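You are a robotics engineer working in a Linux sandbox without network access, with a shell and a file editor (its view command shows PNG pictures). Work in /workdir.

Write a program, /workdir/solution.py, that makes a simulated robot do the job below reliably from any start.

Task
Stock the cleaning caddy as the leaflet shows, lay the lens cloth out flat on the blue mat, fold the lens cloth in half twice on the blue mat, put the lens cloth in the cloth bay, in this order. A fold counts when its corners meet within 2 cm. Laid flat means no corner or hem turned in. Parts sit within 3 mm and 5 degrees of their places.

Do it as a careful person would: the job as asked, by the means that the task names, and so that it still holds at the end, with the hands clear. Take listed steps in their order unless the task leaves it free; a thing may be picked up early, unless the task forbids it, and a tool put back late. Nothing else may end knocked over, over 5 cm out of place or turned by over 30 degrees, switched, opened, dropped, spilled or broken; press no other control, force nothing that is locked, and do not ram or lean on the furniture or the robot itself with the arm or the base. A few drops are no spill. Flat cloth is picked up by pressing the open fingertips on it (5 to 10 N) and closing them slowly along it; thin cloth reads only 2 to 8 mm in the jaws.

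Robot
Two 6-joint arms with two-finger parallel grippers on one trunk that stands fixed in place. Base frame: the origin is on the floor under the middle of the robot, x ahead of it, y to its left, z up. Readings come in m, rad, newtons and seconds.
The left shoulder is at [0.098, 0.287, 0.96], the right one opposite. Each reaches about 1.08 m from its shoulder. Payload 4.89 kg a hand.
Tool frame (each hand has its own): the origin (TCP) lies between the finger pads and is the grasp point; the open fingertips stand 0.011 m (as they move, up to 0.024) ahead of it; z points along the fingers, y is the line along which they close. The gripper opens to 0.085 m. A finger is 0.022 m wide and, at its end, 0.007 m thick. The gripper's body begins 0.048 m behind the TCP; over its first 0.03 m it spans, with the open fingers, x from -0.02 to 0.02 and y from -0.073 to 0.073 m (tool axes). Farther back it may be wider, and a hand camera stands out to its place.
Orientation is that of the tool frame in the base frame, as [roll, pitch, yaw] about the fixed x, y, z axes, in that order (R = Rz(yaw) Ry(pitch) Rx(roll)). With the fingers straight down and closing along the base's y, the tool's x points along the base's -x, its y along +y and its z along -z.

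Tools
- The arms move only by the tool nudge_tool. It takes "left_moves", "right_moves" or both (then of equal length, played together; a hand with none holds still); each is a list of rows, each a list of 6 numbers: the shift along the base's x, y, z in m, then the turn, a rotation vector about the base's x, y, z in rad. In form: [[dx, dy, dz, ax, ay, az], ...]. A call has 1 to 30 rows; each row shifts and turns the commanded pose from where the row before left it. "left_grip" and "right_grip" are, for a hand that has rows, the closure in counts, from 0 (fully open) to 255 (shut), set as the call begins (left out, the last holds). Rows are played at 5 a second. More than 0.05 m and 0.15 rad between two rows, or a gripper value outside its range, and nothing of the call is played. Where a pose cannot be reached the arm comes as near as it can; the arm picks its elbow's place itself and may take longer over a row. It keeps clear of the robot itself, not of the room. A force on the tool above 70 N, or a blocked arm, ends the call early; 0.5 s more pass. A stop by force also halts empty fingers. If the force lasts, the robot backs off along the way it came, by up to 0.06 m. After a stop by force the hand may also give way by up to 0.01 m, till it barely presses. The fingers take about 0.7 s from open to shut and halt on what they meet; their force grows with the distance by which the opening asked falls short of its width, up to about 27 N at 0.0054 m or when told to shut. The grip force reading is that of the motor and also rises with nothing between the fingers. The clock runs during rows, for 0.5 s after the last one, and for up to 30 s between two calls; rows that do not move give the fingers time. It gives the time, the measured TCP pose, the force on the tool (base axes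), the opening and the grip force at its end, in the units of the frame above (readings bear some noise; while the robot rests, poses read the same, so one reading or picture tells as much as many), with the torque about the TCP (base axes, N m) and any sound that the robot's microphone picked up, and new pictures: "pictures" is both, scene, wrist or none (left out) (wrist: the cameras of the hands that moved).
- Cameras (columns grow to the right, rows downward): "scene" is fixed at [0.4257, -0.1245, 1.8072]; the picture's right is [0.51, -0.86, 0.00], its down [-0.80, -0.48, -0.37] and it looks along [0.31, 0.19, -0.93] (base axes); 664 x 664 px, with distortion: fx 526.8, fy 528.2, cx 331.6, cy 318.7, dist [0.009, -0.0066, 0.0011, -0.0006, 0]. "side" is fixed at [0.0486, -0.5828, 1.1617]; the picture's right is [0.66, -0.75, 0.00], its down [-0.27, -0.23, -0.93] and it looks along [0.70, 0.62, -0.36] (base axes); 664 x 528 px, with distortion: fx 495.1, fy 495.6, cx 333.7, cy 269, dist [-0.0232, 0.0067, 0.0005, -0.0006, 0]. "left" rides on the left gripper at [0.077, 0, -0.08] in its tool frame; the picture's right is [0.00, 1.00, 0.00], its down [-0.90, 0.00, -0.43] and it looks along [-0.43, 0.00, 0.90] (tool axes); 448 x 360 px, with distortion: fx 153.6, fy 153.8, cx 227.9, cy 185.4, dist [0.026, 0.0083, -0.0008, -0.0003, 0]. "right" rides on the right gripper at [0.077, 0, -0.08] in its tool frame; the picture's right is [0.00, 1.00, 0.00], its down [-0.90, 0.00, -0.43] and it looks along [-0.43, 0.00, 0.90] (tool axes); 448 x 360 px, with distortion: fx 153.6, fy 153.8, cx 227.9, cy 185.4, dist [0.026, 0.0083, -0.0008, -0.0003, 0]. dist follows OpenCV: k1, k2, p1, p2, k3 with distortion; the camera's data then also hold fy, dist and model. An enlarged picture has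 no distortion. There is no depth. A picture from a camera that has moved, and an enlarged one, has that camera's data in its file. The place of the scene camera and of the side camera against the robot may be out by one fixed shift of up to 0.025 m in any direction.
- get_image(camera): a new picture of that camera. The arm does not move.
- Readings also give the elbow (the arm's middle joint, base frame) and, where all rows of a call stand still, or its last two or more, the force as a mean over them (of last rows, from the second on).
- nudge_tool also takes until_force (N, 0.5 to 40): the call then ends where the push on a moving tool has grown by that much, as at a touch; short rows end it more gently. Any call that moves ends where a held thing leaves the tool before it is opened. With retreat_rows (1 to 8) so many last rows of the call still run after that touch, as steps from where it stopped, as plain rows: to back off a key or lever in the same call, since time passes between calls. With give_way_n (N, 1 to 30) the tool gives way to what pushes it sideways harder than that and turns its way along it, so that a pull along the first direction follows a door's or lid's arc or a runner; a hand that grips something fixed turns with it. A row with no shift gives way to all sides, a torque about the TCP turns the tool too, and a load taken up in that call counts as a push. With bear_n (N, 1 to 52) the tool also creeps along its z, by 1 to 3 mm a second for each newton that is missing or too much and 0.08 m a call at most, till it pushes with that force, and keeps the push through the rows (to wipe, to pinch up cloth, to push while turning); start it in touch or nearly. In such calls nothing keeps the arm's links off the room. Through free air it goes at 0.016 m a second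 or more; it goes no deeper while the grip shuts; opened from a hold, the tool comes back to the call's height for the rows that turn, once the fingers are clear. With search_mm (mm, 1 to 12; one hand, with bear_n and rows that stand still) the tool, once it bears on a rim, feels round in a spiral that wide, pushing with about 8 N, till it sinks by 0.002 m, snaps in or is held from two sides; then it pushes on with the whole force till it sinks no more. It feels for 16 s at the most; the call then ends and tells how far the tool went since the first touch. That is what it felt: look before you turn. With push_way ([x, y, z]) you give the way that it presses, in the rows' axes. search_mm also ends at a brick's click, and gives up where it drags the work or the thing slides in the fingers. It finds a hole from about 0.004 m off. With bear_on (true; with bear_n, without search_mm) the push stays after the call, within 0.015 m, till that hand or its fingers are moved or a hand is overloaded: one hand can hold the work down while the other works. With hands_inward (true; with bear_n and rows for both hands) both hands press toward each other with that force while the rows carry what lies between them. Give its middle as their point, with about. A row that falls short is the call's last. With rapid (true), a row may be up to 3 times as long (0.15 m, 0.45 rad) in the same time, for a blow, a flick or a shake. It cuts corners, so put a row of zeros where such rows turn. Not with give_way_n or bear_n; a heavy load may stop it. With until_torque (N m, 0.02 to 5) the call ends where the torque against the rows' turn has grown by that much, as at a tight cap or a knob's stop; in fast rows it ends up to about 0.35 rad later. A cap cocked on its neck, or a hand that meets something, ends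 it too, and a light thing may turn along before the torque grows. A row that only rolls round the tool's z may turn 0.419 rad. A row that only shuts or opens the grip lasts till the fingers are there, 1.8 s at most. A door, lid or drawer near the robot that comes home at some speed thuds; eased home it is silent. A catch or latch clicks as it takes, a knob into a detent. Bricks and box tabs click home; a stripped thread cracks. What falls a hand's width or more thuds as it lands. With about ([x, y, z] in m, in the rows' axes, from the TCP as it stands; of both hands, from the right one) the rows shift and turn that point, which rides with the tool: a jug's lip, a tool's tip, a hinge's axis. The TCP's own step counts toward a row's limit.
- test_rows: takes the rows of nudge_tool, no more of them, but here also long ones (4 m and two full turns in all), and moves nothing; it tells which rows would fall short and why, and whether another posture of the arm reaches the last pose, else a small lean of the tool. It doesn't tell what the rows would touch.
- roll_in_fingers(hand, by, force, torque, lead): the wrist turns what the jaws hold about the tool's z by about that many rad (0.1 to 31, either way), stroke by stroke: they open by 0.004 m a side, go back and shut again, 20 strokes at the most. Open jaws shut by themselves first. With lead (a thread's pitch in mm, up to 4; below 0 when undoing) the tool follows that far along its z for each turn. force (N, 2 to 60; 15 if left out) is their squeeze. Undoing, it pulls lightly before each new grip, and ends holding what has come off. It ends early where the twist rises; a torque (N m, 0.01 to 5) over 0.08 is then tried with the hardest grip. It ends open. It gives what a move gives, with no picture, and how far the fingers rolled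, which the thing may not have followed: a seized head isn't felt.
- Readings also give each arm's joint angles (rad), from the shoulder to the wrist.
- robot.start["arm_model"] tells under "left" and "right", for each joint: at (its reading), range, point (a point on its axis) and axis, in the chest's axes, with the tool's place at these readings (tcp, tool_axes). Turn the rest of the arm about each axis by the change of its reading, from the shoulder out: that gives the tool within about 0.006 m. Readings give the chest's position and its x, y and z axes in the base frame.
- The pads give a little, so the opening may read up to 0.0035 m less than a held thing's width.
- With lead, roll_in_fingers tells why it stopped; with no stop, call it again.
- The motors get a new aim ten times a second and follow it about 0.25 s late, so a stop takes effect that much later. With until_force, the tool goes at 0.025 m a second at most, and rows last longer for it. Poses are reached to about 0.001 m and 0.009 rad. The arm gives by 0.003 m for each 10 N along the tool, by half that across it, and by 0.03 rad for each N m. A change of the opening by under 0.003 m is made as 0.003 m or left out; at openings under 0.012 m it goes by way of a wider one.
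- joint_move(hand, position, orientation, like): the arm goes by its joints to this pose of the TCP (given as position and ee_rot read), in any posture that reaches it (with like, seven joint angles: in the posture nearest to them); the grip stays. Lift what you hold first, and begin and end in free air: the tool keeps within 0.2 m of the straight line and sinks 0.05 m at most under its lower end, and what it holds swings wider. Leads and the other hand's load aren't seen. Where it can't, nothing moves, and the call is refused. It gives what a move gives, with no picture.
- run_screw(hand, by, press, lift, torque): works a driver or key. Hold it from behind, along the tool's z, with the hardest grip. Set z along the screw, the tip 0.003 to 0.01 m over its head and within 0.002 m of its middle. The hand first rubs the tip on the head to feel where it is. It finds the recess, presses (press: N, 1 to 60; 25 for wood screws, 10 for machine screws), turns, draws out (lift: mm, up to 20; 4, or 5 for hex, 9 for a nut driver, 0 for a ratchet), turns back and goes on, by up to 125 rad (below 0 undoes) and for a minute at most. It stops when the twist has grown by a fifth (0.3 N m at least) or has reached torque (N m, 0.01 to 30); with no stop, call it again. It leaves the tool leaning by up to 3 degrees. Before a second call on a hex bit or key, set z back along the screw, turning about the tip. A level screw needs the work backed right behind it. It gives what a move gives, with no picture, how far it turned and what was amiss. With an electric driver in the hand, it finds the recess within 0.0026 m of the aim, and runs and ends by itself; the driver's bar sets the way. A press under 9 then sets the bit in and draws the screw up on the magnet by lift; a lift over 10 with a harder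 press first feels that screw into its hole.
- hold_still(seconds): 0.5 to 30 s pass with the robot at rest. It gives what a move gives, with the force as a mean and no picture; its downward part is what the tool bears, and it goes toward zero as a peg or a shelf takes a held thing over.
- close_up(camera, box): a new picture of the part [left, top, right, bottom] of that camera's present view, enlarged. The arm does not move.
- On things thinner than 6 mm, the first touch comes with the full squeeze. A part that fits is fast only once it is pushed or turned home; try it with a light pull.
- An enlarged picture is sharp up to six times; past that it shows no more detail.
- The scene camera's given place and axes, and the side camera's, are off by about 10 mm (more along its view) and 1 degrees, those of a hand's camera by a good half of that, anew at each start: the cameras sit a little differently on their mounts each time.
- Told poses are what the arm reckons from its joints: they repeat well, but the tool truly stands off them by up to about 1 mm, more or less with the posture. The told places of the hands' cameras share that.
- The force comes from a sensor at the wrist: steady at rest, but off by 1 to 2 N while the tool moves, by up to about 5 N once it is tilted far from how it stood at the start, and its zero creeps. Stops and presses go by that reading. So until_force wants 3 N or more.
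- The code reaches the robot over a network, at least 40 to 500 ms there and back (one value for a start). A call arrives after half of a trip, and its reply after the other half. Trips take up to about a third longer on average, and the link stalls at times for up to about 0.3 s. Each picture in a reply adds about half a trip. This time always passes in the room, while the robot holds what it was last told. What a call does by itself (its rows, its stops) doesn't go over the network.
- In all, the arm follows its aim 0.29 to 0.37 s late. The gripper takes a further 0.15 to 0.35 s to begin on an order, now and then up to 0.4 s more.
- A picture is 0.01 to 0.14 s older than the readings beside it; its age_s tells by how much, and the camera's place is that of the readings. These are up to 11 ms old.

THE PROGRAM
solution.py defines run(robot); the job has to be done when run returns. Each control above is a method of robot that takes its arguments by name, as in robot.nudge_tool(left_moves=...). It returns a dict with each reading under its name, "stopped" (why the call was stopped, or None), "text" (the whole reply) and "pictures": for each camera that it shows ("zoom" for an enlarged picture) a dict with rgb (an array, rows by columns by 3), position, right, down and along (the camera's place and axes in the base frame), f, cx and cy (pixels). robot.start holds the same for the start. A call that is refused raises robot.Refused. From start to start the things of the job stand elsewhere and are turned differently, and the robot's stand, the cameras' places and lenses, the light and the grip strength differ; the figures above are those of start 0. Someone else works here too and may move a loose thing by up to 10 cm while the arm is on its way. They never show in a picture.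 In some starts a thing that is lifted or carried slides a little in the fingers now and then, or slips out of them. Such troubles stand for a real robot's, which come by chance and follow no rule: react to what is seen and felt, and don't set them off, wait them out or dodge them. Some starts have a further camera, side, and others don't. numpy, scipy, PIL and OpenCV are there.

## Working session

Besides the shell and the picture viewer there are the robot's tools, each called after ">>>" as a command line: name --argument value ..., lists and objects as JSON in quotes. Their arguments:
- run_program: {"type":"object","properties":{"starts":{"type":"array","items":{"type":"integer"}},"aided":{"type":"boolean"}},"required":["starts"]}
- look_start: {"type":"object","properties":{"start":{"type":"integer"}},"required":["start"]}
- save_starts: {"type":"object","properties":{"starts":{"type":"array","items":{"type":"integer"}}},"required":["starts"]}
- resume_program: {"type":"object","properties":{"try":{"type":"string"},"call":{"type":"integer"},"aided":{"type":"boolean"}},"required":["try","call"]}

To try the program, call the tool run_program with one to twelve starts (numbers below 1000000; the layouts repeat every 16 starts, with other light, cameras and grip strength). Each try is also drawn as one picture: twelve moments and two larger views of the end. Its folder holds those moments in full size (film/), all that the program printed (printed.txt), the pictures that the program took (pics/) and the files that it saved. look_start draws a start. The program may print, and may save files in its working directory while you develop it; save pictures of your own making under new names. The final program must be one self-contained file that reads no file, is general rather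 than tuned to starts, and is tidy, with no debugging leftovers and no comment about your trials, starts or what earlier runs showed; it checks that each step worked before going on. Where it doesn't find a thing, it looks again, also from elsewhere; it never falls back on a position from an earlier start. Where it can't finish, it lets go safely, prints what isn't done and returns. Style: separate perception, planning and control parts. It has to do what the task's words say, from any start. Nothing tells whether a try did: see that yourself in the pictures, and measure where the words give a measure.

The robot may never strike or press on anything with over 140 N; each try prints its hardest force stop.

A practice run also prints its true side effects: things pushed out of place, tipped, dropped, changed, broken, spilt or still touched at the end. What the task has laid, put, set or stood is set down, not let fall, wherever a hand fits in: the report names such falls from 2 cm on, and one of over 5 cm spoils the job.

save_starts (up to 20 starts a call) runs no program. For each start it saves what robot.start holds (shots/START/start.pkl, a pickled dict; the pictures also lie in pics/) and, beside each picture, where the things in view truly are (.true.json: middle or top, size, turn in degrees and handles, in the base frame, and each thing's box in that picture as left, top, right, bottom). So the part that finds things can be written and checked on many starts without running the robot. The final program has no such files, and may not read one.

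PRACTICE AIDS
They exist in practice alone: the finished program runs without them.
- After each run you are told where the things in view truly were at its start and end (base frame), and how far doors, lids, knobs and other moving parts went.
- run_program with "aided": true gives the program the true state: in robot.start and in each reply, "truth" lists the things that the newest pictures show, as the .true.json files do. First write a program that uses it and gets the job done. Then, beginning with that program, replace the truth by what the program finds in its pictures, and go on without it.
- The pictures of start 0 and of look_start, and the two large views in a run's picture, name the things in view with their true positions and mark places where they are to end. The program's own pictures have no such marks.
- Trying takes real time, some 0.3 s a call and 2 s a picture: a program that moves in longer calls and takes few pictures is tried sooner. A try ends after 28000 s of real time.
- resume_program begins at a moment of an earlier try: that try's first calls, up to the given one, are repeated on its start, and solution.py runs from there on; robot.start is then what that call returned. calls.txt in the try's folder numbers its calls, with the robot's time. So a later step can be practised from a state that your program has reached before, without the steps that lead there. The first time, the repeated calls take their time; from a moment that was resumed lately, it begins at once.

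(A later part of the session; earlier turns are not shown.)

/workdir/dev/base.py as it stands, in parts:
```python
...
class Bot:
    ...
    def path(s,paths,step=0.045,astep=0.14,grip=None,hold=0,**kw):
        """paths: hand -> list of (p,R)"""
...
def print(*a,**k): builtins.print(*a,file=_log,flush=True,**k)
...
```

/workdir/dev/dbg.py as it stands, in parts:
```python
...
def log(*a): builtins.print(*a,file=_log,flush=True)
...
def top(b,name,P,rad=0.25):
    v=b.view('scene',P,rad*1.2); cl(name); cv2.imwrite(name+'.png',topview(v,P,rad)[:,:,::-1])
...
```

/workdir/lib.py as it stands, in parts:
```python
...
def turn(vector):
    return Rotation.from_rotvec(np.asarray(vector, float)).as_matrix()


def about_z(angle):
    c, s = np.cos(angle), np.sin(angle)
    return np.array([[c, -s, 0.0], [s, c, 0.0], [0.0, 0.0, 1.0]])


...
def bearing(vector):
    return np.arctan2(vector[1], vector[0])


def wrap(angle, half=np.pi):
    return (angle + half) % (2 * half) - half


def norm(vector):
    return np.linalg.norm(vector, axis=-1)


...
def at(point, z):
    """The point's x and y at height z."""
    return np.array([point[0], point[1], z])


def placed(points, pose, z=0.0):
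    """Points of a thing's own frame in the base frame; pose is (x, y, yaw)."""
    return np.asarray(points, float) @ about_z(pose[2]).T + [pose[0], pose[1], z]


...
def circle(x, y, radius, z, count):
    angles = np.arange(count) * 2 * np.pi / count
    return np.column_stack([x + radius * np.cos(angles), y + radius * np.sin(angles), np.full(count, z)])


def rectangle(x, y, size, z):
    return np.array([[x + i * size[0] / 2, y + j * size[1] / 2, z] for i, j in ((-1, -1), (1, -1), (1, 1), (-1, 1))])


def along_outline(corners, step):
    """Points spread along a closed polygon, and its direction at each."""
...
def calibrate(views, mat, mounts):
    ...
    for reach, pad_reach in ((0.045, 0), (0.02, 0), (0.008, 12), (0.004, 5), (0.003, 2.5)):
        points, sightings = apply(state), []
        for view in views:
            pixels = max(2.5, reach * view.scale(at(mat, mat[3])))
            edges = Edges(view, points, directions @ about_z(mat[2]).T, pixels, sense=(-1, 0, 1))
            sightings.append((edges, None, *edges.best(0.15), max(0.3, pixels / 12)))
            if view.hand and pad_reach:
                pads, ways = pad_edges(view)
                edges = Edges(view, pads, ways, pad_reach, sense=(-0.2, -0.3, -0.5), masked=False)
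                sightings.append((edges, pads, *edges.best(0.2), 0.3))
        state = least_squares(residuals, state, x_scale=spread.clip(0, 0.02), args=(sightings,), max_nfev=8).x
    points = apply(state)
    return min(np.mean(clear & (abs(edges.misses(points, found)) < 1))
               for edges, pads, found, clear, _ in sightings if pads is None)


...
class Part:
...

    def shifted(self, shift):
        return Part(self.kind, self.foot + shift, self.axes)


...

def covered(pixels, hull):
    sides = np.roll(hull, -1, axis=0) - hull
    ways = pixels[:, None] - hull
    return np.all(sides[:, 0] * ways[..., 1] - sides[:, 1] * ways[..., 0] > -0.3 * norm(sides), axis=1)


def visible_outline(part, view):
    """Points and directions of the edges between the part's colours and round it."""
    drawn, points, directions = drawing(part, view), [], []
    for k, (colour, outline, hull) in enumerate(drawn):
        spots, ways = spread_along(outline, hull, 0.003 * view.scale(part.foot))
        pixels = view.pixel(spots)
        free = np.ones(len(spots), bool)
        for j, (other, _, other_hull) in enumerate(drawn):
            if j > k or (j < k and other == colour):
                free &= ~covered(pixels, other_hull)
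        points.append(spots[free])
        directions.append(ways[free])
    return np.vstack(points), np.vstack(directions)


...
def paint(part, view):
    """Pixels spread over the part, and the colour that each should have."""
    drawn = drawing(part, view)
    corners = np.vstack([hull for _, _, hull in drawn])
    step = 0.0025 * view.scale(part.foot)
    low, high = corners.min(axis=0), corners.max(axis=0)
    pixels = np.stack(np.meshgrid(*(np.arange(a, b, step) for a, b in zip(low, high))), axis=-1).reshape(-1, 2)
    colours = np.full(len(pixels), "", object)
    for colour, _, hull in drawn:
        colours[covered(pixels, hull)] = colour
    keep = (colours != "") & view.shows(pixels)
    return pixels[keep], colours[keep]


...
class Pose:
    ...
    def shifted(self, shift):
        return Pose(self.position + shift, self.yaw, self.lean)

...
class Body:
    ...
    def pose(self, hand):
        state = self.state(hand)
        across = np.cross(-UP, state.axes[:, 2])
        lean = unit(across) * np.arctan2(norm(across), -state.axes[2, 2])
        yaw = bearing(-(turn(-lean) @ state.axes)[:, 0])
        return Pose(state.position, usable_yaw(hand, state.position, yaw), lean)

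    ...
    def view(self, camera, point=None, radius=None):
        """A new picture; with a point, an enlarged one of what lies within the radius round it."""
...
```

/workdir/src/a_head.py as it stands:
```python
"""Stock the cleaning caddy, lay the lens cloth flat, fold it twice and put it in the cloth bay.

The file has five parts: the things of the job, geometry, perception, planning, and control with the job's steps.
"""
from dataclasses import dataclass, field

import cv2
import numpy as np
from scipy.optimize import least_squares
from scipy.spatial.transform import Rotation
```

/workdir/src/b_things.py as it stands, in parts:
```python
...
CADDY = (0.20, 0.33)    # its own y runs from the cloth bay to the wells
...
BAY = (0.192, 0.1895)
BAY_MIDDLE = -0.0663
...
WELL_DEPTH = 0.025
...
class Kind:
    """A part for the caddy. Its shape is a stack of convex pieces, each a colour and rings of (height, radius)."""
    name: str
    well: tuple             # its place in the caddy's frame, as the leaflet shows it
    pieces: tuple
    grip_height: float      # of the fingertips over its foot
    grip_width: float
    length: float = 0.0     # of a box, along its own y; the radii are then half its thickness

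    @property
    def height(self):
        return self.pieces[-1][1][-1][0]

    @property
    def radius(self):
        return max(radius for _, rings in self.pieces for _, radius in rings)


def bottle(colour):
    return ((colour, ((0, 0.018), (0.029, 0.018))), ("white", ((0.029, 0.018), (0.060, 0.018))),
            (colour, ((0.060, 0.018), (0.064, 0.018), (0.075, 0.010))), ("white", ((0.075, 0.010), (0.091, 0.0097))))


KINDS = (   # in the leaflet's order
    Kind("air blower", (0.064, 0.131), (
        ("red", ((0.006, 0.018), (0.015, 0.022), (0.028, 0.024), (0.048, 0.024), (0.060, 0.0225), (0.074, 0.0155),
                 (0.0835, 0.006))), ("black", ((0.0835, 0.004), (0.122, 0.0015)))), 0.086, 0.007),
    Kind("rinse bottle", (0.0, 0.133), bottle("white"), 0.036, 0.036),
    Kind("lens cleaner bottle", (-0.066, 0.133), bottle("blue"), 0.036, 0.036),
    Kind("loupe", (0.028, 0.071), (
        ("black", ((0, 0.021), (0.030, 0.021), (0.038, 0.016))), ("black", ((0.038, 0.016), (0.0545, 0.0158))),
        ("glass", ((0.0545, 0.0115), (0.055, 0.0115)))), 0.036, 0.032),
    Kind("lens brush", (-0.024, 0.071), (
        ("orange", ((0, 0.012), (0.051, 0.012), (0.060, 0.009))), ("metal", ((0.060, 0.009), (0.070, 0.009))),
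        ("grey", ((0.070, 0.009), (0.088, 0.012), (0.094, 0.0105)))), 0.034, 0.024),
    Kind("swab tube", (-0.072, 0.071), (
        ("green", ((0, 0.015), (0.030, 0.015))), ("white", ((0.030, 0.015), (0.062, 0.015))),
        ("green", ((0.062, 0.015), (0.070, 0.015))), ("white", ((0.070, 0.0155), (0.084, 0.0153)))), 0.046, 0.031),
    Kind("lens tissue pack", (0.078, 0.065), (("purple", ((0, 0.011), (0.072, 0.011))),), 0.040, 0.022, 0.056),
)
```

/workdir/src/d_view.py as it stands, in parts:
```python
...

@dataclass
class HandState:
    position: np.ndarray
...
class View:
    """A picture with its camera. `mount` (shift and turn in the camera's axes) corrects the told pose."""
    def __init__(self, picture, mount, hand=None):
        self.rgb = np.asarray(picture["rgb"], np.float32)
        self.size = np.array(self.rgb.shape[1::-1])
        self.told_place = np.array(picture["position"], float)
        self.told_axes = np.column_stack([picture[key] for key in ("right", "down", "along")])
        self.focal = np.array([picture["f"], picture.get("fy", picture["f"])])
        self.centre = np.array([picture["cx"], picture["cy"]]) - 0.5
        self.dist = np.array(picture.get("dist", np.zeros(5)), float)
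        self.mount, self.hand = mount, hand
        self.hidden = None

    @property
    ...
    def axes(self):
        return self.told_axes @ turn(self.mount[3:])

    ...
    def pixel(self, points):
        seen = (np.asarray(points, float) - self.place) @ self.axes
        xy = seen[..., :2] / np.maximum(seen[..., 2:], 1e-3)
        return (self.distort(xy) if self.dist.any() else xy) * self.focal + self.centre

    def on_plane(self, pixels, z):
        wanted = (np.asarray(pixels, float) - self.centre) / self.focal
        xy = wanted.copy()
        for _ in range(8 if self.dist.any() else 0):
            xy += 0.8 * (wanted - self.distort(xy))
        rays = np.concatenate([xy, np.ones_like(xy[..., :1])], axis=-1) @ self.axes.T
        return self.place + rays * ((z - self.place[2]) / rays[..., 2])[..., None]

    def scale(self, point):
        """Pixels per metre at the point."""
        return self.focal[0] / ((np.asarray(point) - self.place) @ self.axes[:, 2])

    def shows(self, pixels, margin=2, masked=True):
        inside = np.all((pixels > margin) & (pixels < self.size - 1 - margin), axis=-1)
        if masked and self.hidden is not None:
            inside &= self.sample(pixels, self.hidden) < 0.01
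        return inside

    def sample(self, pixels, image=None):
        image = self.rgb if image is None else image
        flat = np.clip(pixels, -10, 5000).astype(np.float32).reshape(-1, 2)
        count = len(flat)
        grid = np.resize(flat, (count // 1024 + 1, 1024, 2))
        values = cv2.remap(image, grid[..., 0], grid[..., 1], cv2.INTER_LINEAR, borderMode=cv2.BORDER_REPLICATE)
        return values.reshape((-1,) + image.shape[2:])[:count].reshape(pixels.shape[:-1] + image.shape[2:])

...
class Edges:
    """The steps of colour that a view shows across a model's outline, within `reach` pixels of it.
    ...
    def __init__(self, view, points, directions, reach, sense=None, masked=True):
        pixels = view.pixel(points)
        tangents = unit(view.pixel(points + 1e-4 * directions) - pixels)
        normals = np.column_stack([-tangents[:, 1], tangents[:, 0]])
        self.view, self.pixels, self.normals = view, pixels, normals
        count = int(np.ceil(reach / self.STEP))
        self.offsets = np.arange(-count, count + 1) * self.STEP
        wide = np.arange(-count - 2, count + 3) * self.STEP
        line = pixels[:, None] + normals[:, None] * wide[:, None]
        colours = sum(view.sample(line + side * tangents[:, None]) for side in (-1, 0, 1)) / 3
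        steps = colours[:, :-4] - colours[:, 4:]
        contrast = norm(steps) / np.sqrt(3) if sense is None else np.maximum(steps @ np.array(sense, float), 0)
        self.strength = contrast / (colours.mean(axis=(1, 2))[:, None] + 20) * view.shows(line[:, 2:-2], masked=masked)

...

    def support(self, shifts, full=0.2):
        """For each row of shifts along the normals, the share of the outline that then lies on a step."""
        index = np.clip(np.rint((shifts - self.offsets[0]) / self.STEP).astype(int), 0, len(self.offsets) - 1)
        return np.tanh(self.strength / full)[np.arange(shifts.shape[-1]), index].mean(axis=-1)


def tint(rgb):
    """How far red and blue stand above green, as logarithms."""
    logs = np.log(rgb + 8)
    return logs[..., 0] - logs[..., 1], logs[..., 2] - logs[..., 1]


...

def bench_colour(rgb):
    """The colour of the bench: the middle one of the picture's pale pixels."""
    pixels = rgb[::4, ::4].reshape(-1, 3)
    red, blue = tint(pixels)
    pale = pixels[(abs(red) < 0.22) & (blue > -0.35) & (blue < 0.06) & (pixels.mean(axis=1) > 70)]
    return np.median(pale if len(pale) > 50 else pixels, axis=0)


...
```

View /workdir/v/a.png

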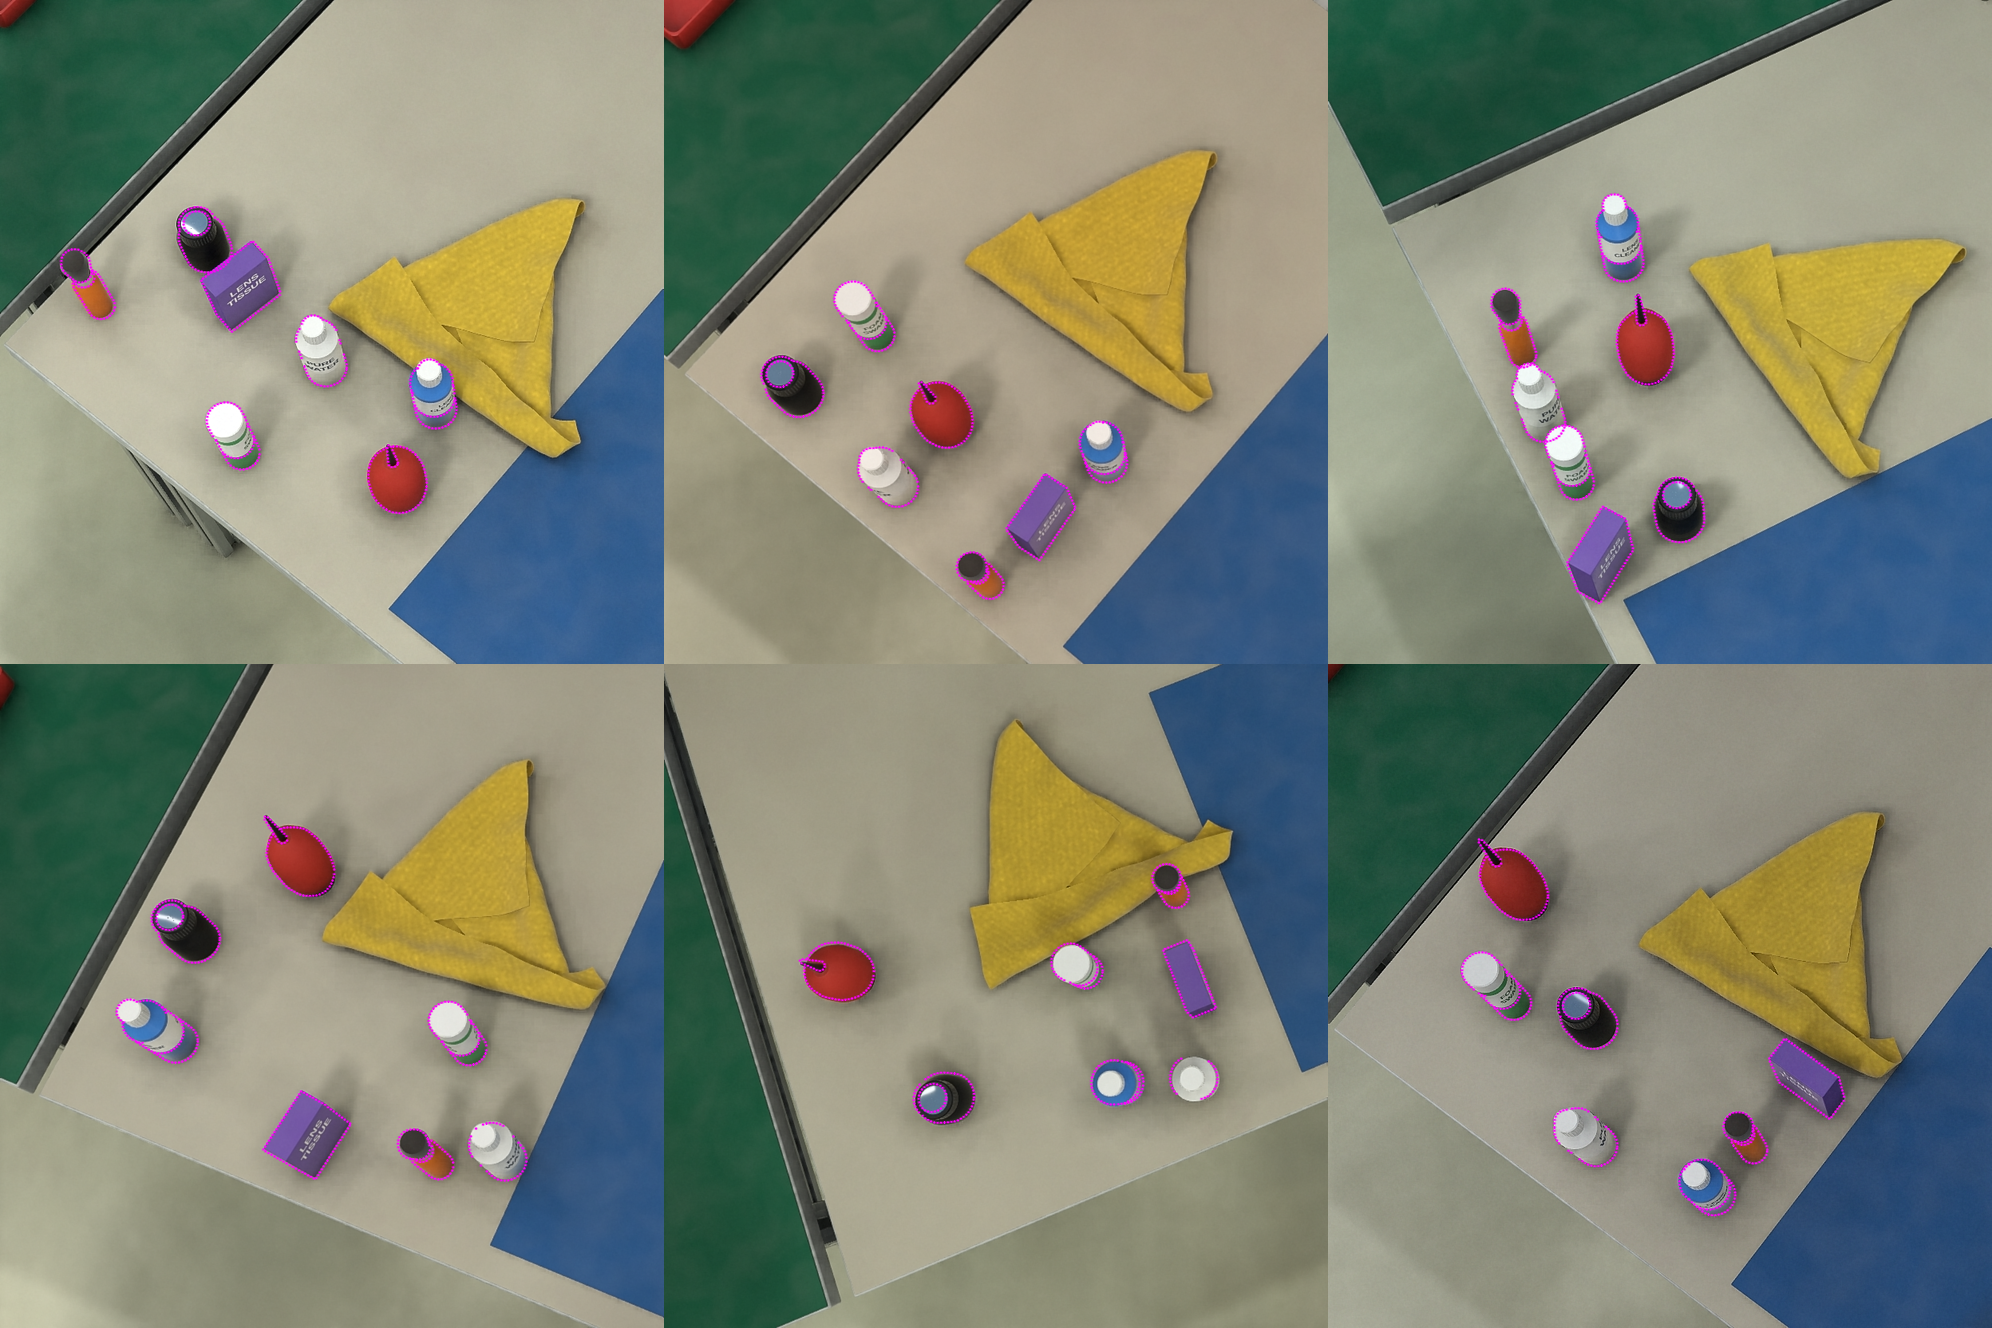

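```bash
cd /workdir; python3 - <<'E'
s=open('src/d_view.py').read()
a=s.index('def bench_colour')
s=s[:a].rstrip()+'\n\n'
s=s.replace("        self.hidden = None\n","        self.likenesses = {}\n")
s=s.replace('''    def shows(self, pixels, margin=2, masked=True):
        inside = np.all((pixels > margin) & (pixels < self.size - 1 - margin), axis=-1)
        if masked and self.hidden is not None:
            inside &= self.sample(pixels, self.hidden) < 0.01
        return inside
''','''    def shows(self, pixels, margin=2):
        return np.all((pixels > margin) & (pixels < self.size - 1 - margin), axis=-1)

    @cached_property
    def shades(self):
        """Brightness, redness and blueness against the bench, whose colour is the middle one of the pale pixels."""
        pixels = self.rgb[::4, ::4].reshape(-1, 3)
        red, blue = tint(pixels)
        pale = pixels[(abs(red) < 0.22) & (blue > -0.35) & (blue < 0.06) & (pixels.mean(axis=1) > 70)]
        bench = np.median(pale, axis=0) if len(pale) > len(pixels) / 10 else BENCH_COLOUR
        logs = np.log((cv2.GaussianBlur(self.rgb, (0, 0), 0.7) + 8) / (bench + 8)).astype(np.float32)
        return logs.mean(axis=-1), logs[..., 0] - logs[..., 1], logs[..., 2] - logs[..., 1]

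    def likeness(self, colour):
        """From 0 to 1, how much each pixel has a named colour."""
        if colour not in self.likenesses:
            *ranges, softness = COLOURS[colour]
            outside = sum(np.maximum(np.maximum(low - shade, shade - high), 0)
                          for shade, (low, high) in zip(self.shades, ranges))
            self.likenesses[colour] = np.clip(1 - outside / softness, 0, 1)
        return self.likenesses[colour]
''')
s=s.replace(", masked=True):","):").replace(", masked=masked","")
s=s.replace('''@dataclass
class HandState''','''BENCH_COLOUR = np.array([168.0, 164.0, 145.0])
COLOURS = {     # ranges of brightness, redness and blueness against the bench, and the softness of their ends
    "red": ((-1.6, 0.2), (0.75, 2.0), (-0.3, 0.2), 0.3),
    "orange": ((-1.2, 0.2), (0.38, 0.8), (-1.2, -0.35), 0.2),
    "yellow": ((-1.2, 0.3), (0.0, 0.3), (-1.6, -0.45), 0.2),
    "green": ((-1.3, 0.1), (-1.0, -0.22), (-0.7, -0.12), 0.18),
    "blue": ((-1.2, 0.2), (-1.0, -0.22), (0.3, 0.9), 0.25),
    "glass": ((-0.8, 0.5), (-0.4, 0.0), (0.15, 0.45), 0.12),
    "purple": ((-1.2, 0.2), (0.12, 0.45), (0.4, 1.0), 0.25),
    "white": ((0.12, 0.9), (-0.08, 0.05), (0.05, 0.16), 0.22),
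    "metal": ((-1.0, 0.5), (-0.15, 0.15), (-0.15, 0.15), 0.2),
    "grey": ((-1.4, -0.45), (-0.08, 0.1), (-0.02, 0.16), 0.2),
    "black": ((-4.0, -1.1), (-0.2, 0.2), (-0.15, 0.25), 0.4),
}


@dataclass
class HandState''')
s=s.replace('''def tint(rgb):''','''def align(view, points, directions, middle, motions, reaches, sense=None):
    """How far to move an outline so that it lies on the picture's edges, and the share of it that then does.

    `motions` are rows of a shift and a turn about `middle`; each is searched within its reach.
    """
    motions, reaches = np.array(motions, float), np.array(reaches, float)

    def moved(amounts):
        twist = amounts @ motions
        return middle + twist[:3] + (points - middle) @ turn(twist[3:]).T

    def look(amounts, pixels):
        edges = Edges(view, moved(amounts), directions, pixels, sense)
        rates = [edges.misses(moved(amounts + 1e-4 * one), edges.pixels) / 1e-4 for one in np.eye(len(motions))]
        return edges, np.array(rates)

    amounts = np.zeros(len(motions))
    spans = np.percentile(abs(look(amounts, 1)[1]), 90, axis=1) * reaches
    edges, rates = look(amounts, norm(spans) + 3)
    counts = np.clip(np.rint(spans), 0, 12 if len(motions) < 3 else 6).astype(int)
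    grid = np.stack(np.meshgrid(*(np.linspace(-r, r, 2 * n + 1) if n else [0.0] for r, n in zip(reaches, counts))), -1)
    grid = grid.reshape(-1, len(motions))
    coarse = max(1.0, (spans / np.maximum(counts, 1)).max())
    amounts = grid[edges.support(grid @ rates, coarse).argmax()]
    for pixels in (1.5 * coarse + 1, coarse + 1, 2.0):
        edges, rates = look(amounts, pixels)
        found, clear = edges.best()
        misses, change = edges.misses(moved(amounts), found), np.zeros(len(motions))
        for _ in range(4):
            weights = clear / (1 + ((misses + change @ rates) / (pixels / 4)) ** 2)
            change = np.linalg.solve(rates * weights @ rates.T + np.diag(1 / reaches ** 2), -(rates * weights) @ misses)
        amounts = amounts + change
    edges, _ = look(amounts, 2.0)
    return amounts @ motions, edges.support(np.zeros((1, len(points))), 2.0)[0]


def tint(rgb):''')
s=s.replace('''    def support(self, shifts, full=0.2):
        """For each row of shifts along the normals, the share of the outline that then lies on a step."""
        index = np.clip(np.rint((shifts - self.offsets[0]) / self.STEP).astype(int), 0, len(self.offsets) - 1)
        return np.tanh(self.strength / full)[np.arange(shifts.shape[-1]), index].mean(axis=-1)
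''','''    def support(self, shifts, slack):
        """For each row of shifts along the normals, the share of the outline within `slack` pixels of a step."""
        steps = cv2.dilate(np.tanh(self.strength / 0.15).astype(np.float32), np.ones((1, 2 * int(slack) + 1)))
        index = np.clip(np.rint((shifts - self.offsets[0]) / self.STEP).astype(int), 0, len(self.offsets) - 1)
        return steps[np.arange(len(steps)), index].sum(axis=-1) / max(self.view.shows(self.pixels).sum(), len(steps) / 4)
''')
open('src/d_view.py','w').write(s)
s=open('src/e_mat.py').read().replace(", masked=False","");open('src/e_mat.py','w').write(s)
s=open('src/a_head.py').read().replace("field\n","field\nfrom functools import cached_property\n");open('src/a_head.py','w').write(s)
s=open('src/f_parts.py').read()
s=s.replace('''    def shifted(self, shift):
        return Part(self.kind, self.foot + shift, self.axes)
''','''    def moved(self, twist):
        """The part after a shift and a turn about its foot."""
        return Part(self.kind, self.foot + twist[:3], turn(twist[3:]) @ self.axes)
''')
s=s.replace("    keep = (colours != \"\") & view.shows(pixels)\n","    keep = colours != \"\"\n")
s+='''
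def match_colours(part, view, reach):
    """The part at the place within reach where the picture has its colours best, with that as its score."""
    pixels, colours = paint(part, view)
    middle = part.foot + part.axes[:, 2] * part.kind.height * 0.7
    steps = np.linspace(-reach, reach, 2 * int(np.ceil(reach / 0.0035)) + 1)
    shifts = np.stack(np.meshgrid(steps, steps, [0.0]), axis=-1).reshape(-1, 3)
    offsets = view.pixel(middle + shifts) - view.pixel(middle)
    scores, total = np.zeros(len(shifts)), 1e-9
    for colour in set(colours):
        own = pixels[colours == colour]
        weight = np.sqrt(len(own))
        own = own[::len(own) // 50 + 1] + offsets[:, None]
        scores += weight * (view.sample(own, view.likeness(colour)) * view.shows(own)).mean(axis=1)
        total += weight
    best = scores.argmax()
    return Part(part.kind, part.foot + shifts[best], part.axes, scores[best] / total)


def locate(guess, view, reach):
    """The part near a guess, by its colours and then its edges; the score is high only where both fit."""
    part = match_colours(guess, view, reach) if reach > 0.005 else guess
    turns = part.kind.length or part.axes[2, 2] < 0.5
    motions = np.eye(6)[[0, 1, 5] if turns else [0, 1]]
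    for share in (1.0, 0.3):
        twist, support = align(view, *visible_outline(part, view), part.foot, motions,
                               share * np.array([0.006, 0.006, 0.15])[:len(motions)])
        part = part.moved(twist)
    part.score = support * match_colours(part, view, 0.0).score
    return part


def colour_spots(view, colour, width, count):
    """The pixels round which a colour stands out most in patches of about that width."""
    likeness = cv2.resize(view.likeness(colour), None, fx=0.5, fy=0.5, interpolation=cv2.INTER_AREA)
    spots = cv2.GaussianBlur(likeness, (0, 0), width / 8) - cv2.GaussianBlur(likeness, (0, 0), width / 3)
    peaks = np.argwhere((spots == cv2.dilate(spots, np.ones((int(width / 2) | 1,) * 2))) & (spots > 0.06))
    return peaks[np.argsort(-spots[tuple(peaks.T)])[:count], ::-1] * 2 + 0.5


def standing(kind, spot, bench):
    yaws = np.arange(0, np.pi, np.pi / 12) if kind.length else [0.0]
    return [Part(kind, at(spot, bench), about_z(yaw)) for yaw in yaws]


def search(kind, view, bench, allowed, attitudes=standing):
    """The best match for a part anywhere in the view where `allowed` holds, or None."""
    colour, rings = kind.pieces[kind.mark]
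    height = np.mean([height for height, _ in rings]) if attitudes is standing else kind.radius
    width = 0.03 * view.scale(view.on_plane(view.size / 2, bench))
    spots = [spot for spot in view.on_plane(colour_spots(view, colour, width, 12), bench + height) if allowed(spot)]
    rough = [max((match_colours(guess, view, 0.025) for guess in attitudes(kind, spot, bench)), key=lambda p: p.score)
             for spot in spots[:6]]
    found = [locate(part, view, 0.008) for part in rough if part.score > 0.35]
    return max((part for part in found if allowed(part.foot)), key=lambda part: part.score, default=None)

'''
open('src/f_parts.py','w').write(s)
s=open('src/b_things.py').read()
s=s.replace("    pieces: tuple\n","    pieces: tuple\n    mark: int               # the piece whose colour finds it\n")
s=s.replace("0.0015)))), 0.086","0.0015)))), 0, 0.086").replace('bottle("white"), ','bottle("white"), 3, ').replace('bottle("blue"), ','bottle("blue"), 3, ')
s=s.replace("0.0115)))), 0.036","0.0115)))), 1, 0.036").replace("0.0105)))), 0.034","0.0105)))), 0, 0.034").replace("0.0153)))), 0.046","0.0153)))), 3, 0.046").replace("0.011))),), 0.040","0.011))),), 0, 0.040")
open('src/b_things.py','w').write(s)
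E
cat > src/g_caddy.py <<'E'

# ---------------------------------------------------------------- perception: the caddy

@dataclass
class Caddy:
    pose: np.ndarray    # x, y, yaw
    top: float
    score: float = 0.0

    def point(self, x, y, depth=0.0):
        return placed([x, y, -depth], self.pose, self.top)

    def seated(self, kind):
        return Part(kind, self.point(*kind.well, WELL_DEPTH), about_z(self.pose[2]))


def caddy_outline(step, filled=()):
    """Points and directions of the edges on the caddy's top, in its own frame."""
    shapes = [rectangle(0, 0, CADDY, 0), rectangle(0, BAY_MIDDLE, BAY, 0)]
    pieces = [along_outline(shape, 2 * step) for shape in shapes]
    for kind in KINDS:
        if kind in filled:
            continue
        if kind.length:
            rim = rectangle(*kind.well, (2 * kind.radius + 0.002, kind.length + 0.002), -0.001)
        else:
            rim = circle(*kind.well, kind.radius + 0.0012, -0.001, int(2 * np.pi * kind.radius / step))
        pieces.append(along_outline(rim, step))
    return np.vstack([points for points, _ in pieces]), np.vstack([directions for _, directions in pieces])


def fit_caddy(guess, view, reach, filled=()):
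    """The caddy near a guess, by the edges on its top."""
    points, directions = caddy_outline(0.005, filled)
    caddy = guess
    for motions, reaches in (([0, 1, 5], [reach, reach, 7 * reach]), ([0, 1, 5, 2], [0.0015, 0.0015, 0.01, 0.0007])):
        twist, score = align(view, placed(points, caddy.pose, caddy.top), directions @ about_z(caddy.pose[2]).T,
                             caddy.point(0, 0), np.eye(6)[motions], reaches)
        caddy = Caddy(caddy.pose + twist[[0, 1, 5]], caddy.top + twist[2], score)
    return caddy


def search_caddy(view, middle, span, top, filled=()):
    """The best match for the caddy with its middle within `span` (x, y) of a point."""
    cell, margin, turns = 0.002, 0.2, 12
    xs, ys = (middle[k] + np.arange(-span[k] - margin, span[k] + margin, cell) for k in (0, 1))
    pixels = view.pixel(np.stack(np.meshgrid(xs, ys, [top], indexing="ij"), axis=-1)[:, :, 0])
    plan = cv2.GaussianBlur(np.log(view.sample(pixels).mean(axis=-1) + 20), (0, 0), 0.7)
    along_x, along_y = np.gradient(plan)
    steps = []
    for angle in np.arange(turns) * np.pi / turns:
        across = abs(along_y * np.cos(angle) - along_x * np.sin(angle))
        along = abs(along_x * np.cos(angle) + along_y * np.sin(angle))
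        step = np.tanh(np.maximum(across - 2 * along, 0) / 0.04) * view.shows(pixels)
        steps.append(np.ascontiguousarray(cv2.dilate(step.astype(np.float32), np.ones((4, 4)))[::2, ::2]))
    points, directions = caddy_outline(0.012, filled)
    edge = int(margin / cell / 2)
    rows, columns = np.array(steps[0].shape) - 2 * edge
    guesses = []
    for yaw in np.arange(0, 2 * np.pi, np.pi / 45):
        cells = np.rint(placed(points, (0, 0, yaw))[:, :2] / cell / 2).astype(int) + edge
        kinds = np.rint((np.arctan2(directions[:, 1], directions[:, 0]) + yaw) / np.pi * turns).astype(int) % turns
        votes = sum(steps[k][i:i + rows, j:j + columns] for k, (i, j) in zip(kinds, cells))
        i, j = np.unravel_index(votes.argmax(), votes.shape)
        guesses.append(Caddy(np.array([xs[2 * (i + edge)], ys[2 * (j + edge)], wrap(yaw)]), top, votes[i, j]))
    guesses.sort(key=lambda caddy: -caddy.score)
    return max((fit_caddy(guess, view, 0.007, filled) for guess in guesses[:4]), key=lambda caddy: caddy.score)

E
cat src/*.py > lib.py
cat > dev/t8.py <<'E'
import sys; sys.path.insert(0,'/workdir')
from lib import *
import pickle,time
np.set_printoptions(precision=1,suppress=True,linewidth=170)
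for s in (16,19,22,24,29,31):
    D=pickle.load(open(f'/tmp/d{s}.pkl','rb')); M=D['mounts']; z=D['mat'][3]-0.002; T=D['truth']
    v=View(D['z_items'],M['scene']); w=View(D['near_left'][2],M['left']); wz=View(D['near_left'][3],M['left']); t0=time.time(); print(s)
    for k in KINDS:
        t=np.array(T[k.name]['centre']); t0=time.time()
        p=search(k,v,z,lambda q:True); dt=time.time()-t0; q=search(k,v,z,lambda q:norm(q[:2]-t[:2])>0.025)
        r=locate(p,w,0.02)
        print('  %-20s %.2f'%(k.name,p.score),(p.foot-t)[:2]*1000,'false %.2f'%(q.score if q else 0),'wrist %.2f'%r.score,(r.foot-t)[:2]*1000,'%.2fs'%dt, (np.degrees(wrap(bearing(p.axes[:,1])-np.radians(T[k.name]['yaw']),np.pi/2)) if k.length else ''), (lambda r:(round(r.score,2),(r.foot-t)[:2]*1000))(locate(p,wz,0.02)) if 'rinse' in k.name else '')
    t=T['cleaning caddy']; tp=np.array([*t['centre'][:2],np.radians(t['yaw'])]); t0=time.time()
    c=search_caddy(View(D['scene'],M['scene']),D['mat'][:2]+[0,-0.2],(0.2,0.4),z+0.031); dt=time.time()-t0
    def sh(c): return '%.2f'%c.score,(c.pose-tp)[:2]*1000,round(np.degrees(wrap(c.pose[2]-tp[2])),2),round(c.top,4)
    print('  caddy',*sh(c),'%.2fs'%dt,'| zoom',*sh(fit_caddy(c,View(D['z_caddy'],M['scene']),0.005)),'| wrist',*sh(fit_caddy(c,View(D['near_right'][2],M['right']),0.005)),'| wz',*sh(fit_caddy(c,View(D['near_right'][3],M['right']),0.005)),t['foot_top_z'])
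E
python3 dev/t8.py
```

```text
16
  air blower           0.80 [-0.4  0.4] false 0.00 wrist 0.86 [ 0.6 -0.8] 0.04s  
  rinse bottle         0.57 [-0.4  0.4] false 0.30 wrist 0.84 [ 0.4 -0.6] 0.07s  (np.float64(0.92), array([ 0.1, -0.8]))
  lens cleaner bottle  0.58 [0.1 0.9] false 0.28 wrist 0.73 [1.1 0.1] 0.06s  
  loupe                0.85 [-1.2  1.4] false 0.00 wrist 0.65 [-0.6  0.5] 0.02s  
  lens brush           0.83 [-1.2  0. ] false 0.00 wrist 0.49 [-0.4 -1.9] 0.02s  
  swab tube            0.74 [-0.6  0.5] false 0.34 wrist 0.74 [ 0.2 -0.4] 0.04s  
  lens tissue pack     0.85 [-0.6  1. ] false 0.00 wrist 0.88 [-0.2  0.1] 0.08s -0.21969887706163027 
  caddy 0.99 [ 2.4 -0.1] -0.11 0.7728 0.22s | zoom 0.99 [ 2.2 -0. ] -0.08 0.7735 | wrist 0.93 [ 1.2 -0. ] -0.13 0.7727 | wz 0.99 [ 1.  -0.3] -0.19 0.7723 [0.74, 0.773]
19
  air blower           0.80 [1.  0.4] false 0.22 wrist 0.68 [ 1.9 -0.8] 0.05s  
  rinse bottle         0.35 [ 3.7 23.6] false 0.26 wrist 0.84 [ 1.  -0.5] 0.06s  (np.float64(0.86), array([ 0.7, -0.7]))
  lens cleaner bottle  0.58 [0.6 0.6] false 0.22 wrist 0.07 [  9.3 -24.8] 0.03s  
  loupe                0.87 [1.3 1.1] false 0.00 wrist 0.83 [0.9 0.2] 0.02s  
  lens brush           0.65 [0.5 0.2] false 0.00 wrist 0.78 [-0.2 -0.2] 0.02s  
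  swab tube            0.74 [0.8 1. ] false 0.37 wrist 0.20 [1.9 0.7] 0.06s  
  lens tissue pack     0.65 [0.7 0.8] false 0.00 wrist 0.80 [ 0.8 -0.6] 0.04s -0.44356326167094096 
  caddy 0.97 [-0.4 -1.2] -0.05 0.7713 0.21s | zoom 0.98 [-0.3 -0.9] -0.2 0.7723 | wrist 0.92 [-0.2  0. ] -0.03 0.7712 | wz 0.97 [-0.1 -0.2] -0.07 0.7709 [0.74, 0.774]
22
  air blower           0.85 [0.7 1.4] false 0.00 wrist 0.68 [2.5 0.9] 0.04s  
  rinse bottle         0.47 [0.5 0.5] false 0.29 wrist 0.72 [1.  0.2] 0.06s  (np.float64(0.74), array([0.8, 0.1]))
  lens cleaner bottle  0.73 [0.3 1.1] false 0.15 wrist 0.19 [1.5 1.8] 0.04s  
  loupe                0.86 [0.2 0.7] false 0.00 wrist 0.84 [ 0.9 -0.6] 0.02s  
  lens brush           0.79 [-0.4 -0.4] false 0.00 wrist 0.72 [-0.2  0.5] 0.02s  
  swab tube            0.77 [0.2 0.5] false 0.31 wrist 0.63 [ 0.7 -0.7] 0.06s  
  lens tissue pack     0.76 [0.7 0.4] false 0.00 wrist 0.87 [ 1.1 -0.8] 0.04s 0.06857257861889708 
  caddy 0.98 [ 0.6 -0.6] 0.18 0.7718 0.21s | zoom 0.99 [ 0.5 -0.4] 0.16 0.772 | wrist 0.92 [ 0.6 -0. ] 0.2 0.772 | wz 0.97 [ 0.6 -0.3] 0.23 0.7709 [0.74, 0.773]
24
  air blower           0.85 [1.4 0.9] false 0.00 wrist 0.74 [2.9 3. ] 0.04s  
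  rinse bottle         0.60 [1.2 0.4] false 0.27 wrist 0.75 [1.8 0.2] 0.06s  (np.float64(0.72), array([1.5, 0.2]))
  lens cleaner bottle  0.69 [0.8 0.7] false 0.24 wrist 0.00 [-0.1  2.4] 0.05s  
  loupe                0.87 [1.3 0.7] false 0.00 wrist 0.20 [-2. -3.] 0.02s  
  lens brush           0.70 [ 0.8 -0.8] false 0.00 wrist 0.68 [-0.3 -0.3] 0.01s  
  swab tube            0.72 [0.5 0.1] false 0.42 wrist 0.45 [0.9 0.4] 0.05s  
  lens tissue pack     0.86 [1.  0.5] false 0.00 wrist 0.79 [0.4 0.3] 0.06s 0.08002414579943908 
  caddy 0.98 [-0.1 -0.7] 0.02 0.7718 0.20s | zoom 0.99 [-0.1 -0.6] 0.0 0.7726 | wrist 0.93 [-0.2  0.5] 0.05 0.7729 | wz 0.98 [-0.3  0.2] 0.04 0.7725 [0.74, 0.773]
29
  air blower           0.81 [-2.   0.1] false 0.00 wrist 0.34 [  7.8 -10. ] 0.03s  Traceback (most recent call last):
  File "/workdir/dev/t8.py", line 10, in <module>
    p=search(k,v,z,lambda q:True); dt=time.time()-t0; q=search(k,v,z,lambda q:norm(q[:2]-t[:2])>0.025)
  File "/workdir/lib.py", line 546, in search
    found = [locate(part, view, 0.008) for part in rough if part.score > 0.35]
             ~~~~~~^^^^^^^^^^^^^^^^^^^
  File "/workdir/lib.py", line 518, in locate
    twist, support = align(view, *visible_outline(part, view), part.foot, motions,
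                     ~~~~~^^^^^^^^^^^^^^^^^^^^^^^^^^^^^^^^^^^^^^^^^^^^^^^^^^^^^^^^
                           share * np.array([0.006, 0.006, 0.15])[:len(motions)])
                           ^^^^^^^^^^^^^^^^^^^^^^^^^^^^^^^^^^^^^^^^^^^^^^^^^^^^^^
  File "/workdir/lib.py", line 319, in align
    spans = np.percentile(abs(look(amounts, 1)[1]), 90, axis=1) * reaches
            ~~~~~~~~~~~~~^^^^^^^^^^^^^^^^^^^^^^^^^^^^^^^^^^^^^^
    return _quantile_unchecked(
        a, q, axis, out, overwrite_input, method, keepdims, weights)
    return _ureduce(a,
                    func=_quantile_ureduce_func,
    ...<5 lines>...
                    overwrite_input=overwrite_input,
                    method=method)
    r = func(a, **kwargs)
    result = _quantile(arr,
                       quantiles=q,
    ...<2 lines>...
                       out=out,
                       weights=wgt)
    slices_having_nans = np.isnan(arr[-1, ...])
                                  ~~~^^^^^^^^^
IndexError: index -1 is out of bounds for axis 0 with size 0
```

```bash
cd /workdir; python3 - <<'E'
s=open('src/f_parts.py').read()
s=s.replace('''def covered(pixels, hull):''','''def covered(pixels, hull, margin=0.3):''').replace("> -0.3 * norm(sides)","> -margin * norm(sides)")
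s=s.replace("free &= ~covered(pixels, other_hull)","free &= ~covered(pixels, other_hull, 0.3 if j > k else -0.5)")
s=s.replace('''    found = [locate(part, view, 0.008) for part in rough if part.score > 0.35]''','''    rough = [part for part in rough if part.score > 0.35]
    rough += [guess for spot in spots[:6] for guess in attitudes(kind, spot, bench) if colour == "white"]
    found = [locate(part, view, 0.008) for part in rough]''')
open('src/f_parts.py','w').write(s)
s=open('src/d_view.py').read()
s=s.replace('"white": ((0.12, 0.9), (-0.08, 0.05), (0.05, 0.16), 0.22)','"white": ((0.06, 0.9), (-0.08, 0.05), (0.06, 0.16), 0.2)')
open('src/d_view.py','w').write(s)
E
cat src/*.py > lib.py; python3 dev/t8.py | grep -E "^[0-9]|bottle|swab|caddy"
```

```text
16
  rinse bottle         0.65 [-0.4  0.3] false 0.39 wrist 0.87 [ 0.4 -0.6] 0.11s  (np.float64(0.87), array([ 0.1, -0.8]))
  lens cleaner bottle  0.63 [0.1 0.9] false 0.31 wrist 0.74 [1.1 0.1] 0.10s  
  swab tube            0.75 [-0.6  0.5] false 0.36 wrist 0.76 [ 0.2 -0.4] 0.11s  
  caddy 0.99 [ 2.4 -0.1] -0.11 0.7728 0.22s | zoom 0.99 [ 2.2 -0. ] -0.08 0.7735 | wrist 0.93 [ 1.2 -0. ] -0.13 0.7727 | wz 0.99 [ 1.  -0.3] -0.19 0.7723 [0.74, 0.773]
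19
  rinse bottle         0.67 [0.8 0.3] false 0.29 wrist 0.86 [ 1.  -0.5] 0.11s  (np.float64(0.87), array([ 0.6, -0.7]))
  lens cleaner bottle  0.62 [0.6 0.6] false 0.33 wrist 0.04 [ -3.4 -17.3] 0.11s  
  swab tube            0.76 [0.9 1. ] false 0.40 wrist 0.21 [1.9 0.7] 0.11s  
  caddy 0.97 [-0.4 -1.2] -0.05 0.7713 0.19s | zoom 0.98 [-0.3 -0.9] -0.2 0.7723 | wrist 0.92 [-0.2  0. ] -0.03 0.7712 | wz 0.97 [-0.1 -0.2] -0.07 0.7709 [0.74, 0.774]
22
  rinse bottle         0.53 [0.4 0.5] false 0.32 wrist 0.75 [1.  0.2] 0.10s  (np.float64(0.77), array([0.8, 0.1]))
  lens cleaner bottle  0.23 [-129.  -171.1] false 0.23 wrist 0.24 [-127.6 -175.5] 0.09s  
  swab tube            0.80 [0.2 0.5] false 0.33 wrist 0.65 [ 0.7 -0.7] 0.10s  
  caddy 0.98 [ 0.6 -0.6] 0.18 0.7718 0.19s | zoom 0.99 [ 0.5 -0.4] 0.16 0.772 | wrist 0.92 [ 0.6 -0. ] 0.2 0.772 | wz 0.97 [ 0.6 -0.3] 0.23 0.7709 [0.74, 0.773]
24
  rinse bottle         0.70 [1.2 0.9] false 0.37 wrist 0.79 [1.6 0.2] 0.11s  (np.float64(0.73), array([1.4, 0.1]))
  lens cleaner bottle  0.73 [0.8 0.7] false 0.35 wrist 0.00 [-0.1  2.4] 0.10s  
  swab tube            0.74 [0.5 0.1] false 0.44 wrist 0.49 [0.8 0.4] 0.11s  
  caddy 0.98 [-0.1 -0.7] 0.02 0.7718 0.19s | zoom 0.99 [-0.1 -0.6] 0.0 0.7726 | wrist 0.93 [-0.2  0.5] 0.05 0.7729 | wz 0.98 [-0.3  0.2] 0.04 0.7725 [0.74, 0.773]
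29
  rinse bottle         0.93 [-1.6 -1.2] false 0.55 wrist 0.89 [ 0.  -0.8] 0.10s  (np.float64(0.87), array([-0.8, -0.8]))
  lens cleaner bottle  0.65 [-1.4 -0.5] false 0.41 wrist 0.63 [-0.2  0.3] 0.10s  
  swab tube            0.72 [-1.7 -0.5] false 0.57 wrist 0.71 [0.3 0.5] 0.09s  
  caddy 0.95 [ 0.8 -1.6] -0.23 0.7713 0.19s | zoom 0.96 [ 0.9 -1.6] -0.23 0.7709 | wrist 0.92 [0.1 0.3] -0.47 0.7728 | wz 0.95 [ 0.3 -0.5] -0.32 0.7714 [0.74, 0.774]
31
  rinse bottle         0.73 [0.5 1.7] false 0.31 wrist 0.88 [0.6 1.1] 0.12s  (np.float64(0.86), array([0.3, 0.9]))
  lens cleaner bottle  0.62 [-0.1  1.1] false 0.25 wrist 0.79 [0.1 0. ] 0.11s  
  swab tube            0.76 [0.3 1.5] false 0.42 wrist 0.75 [1.  2.3] 0.10s  
  caddy 0.99 [-0.3  0.6] 0.27 0.7713 0.20s | zoom 0.99 [-0.3  0.8] 0.3 0.7716 | wrist 0.92 [-0.6  0.2] 0.3 0.7718 | wz 0.96 [-0.4  0. ] 0.32 0.7713 [0.74, 0.774]
```

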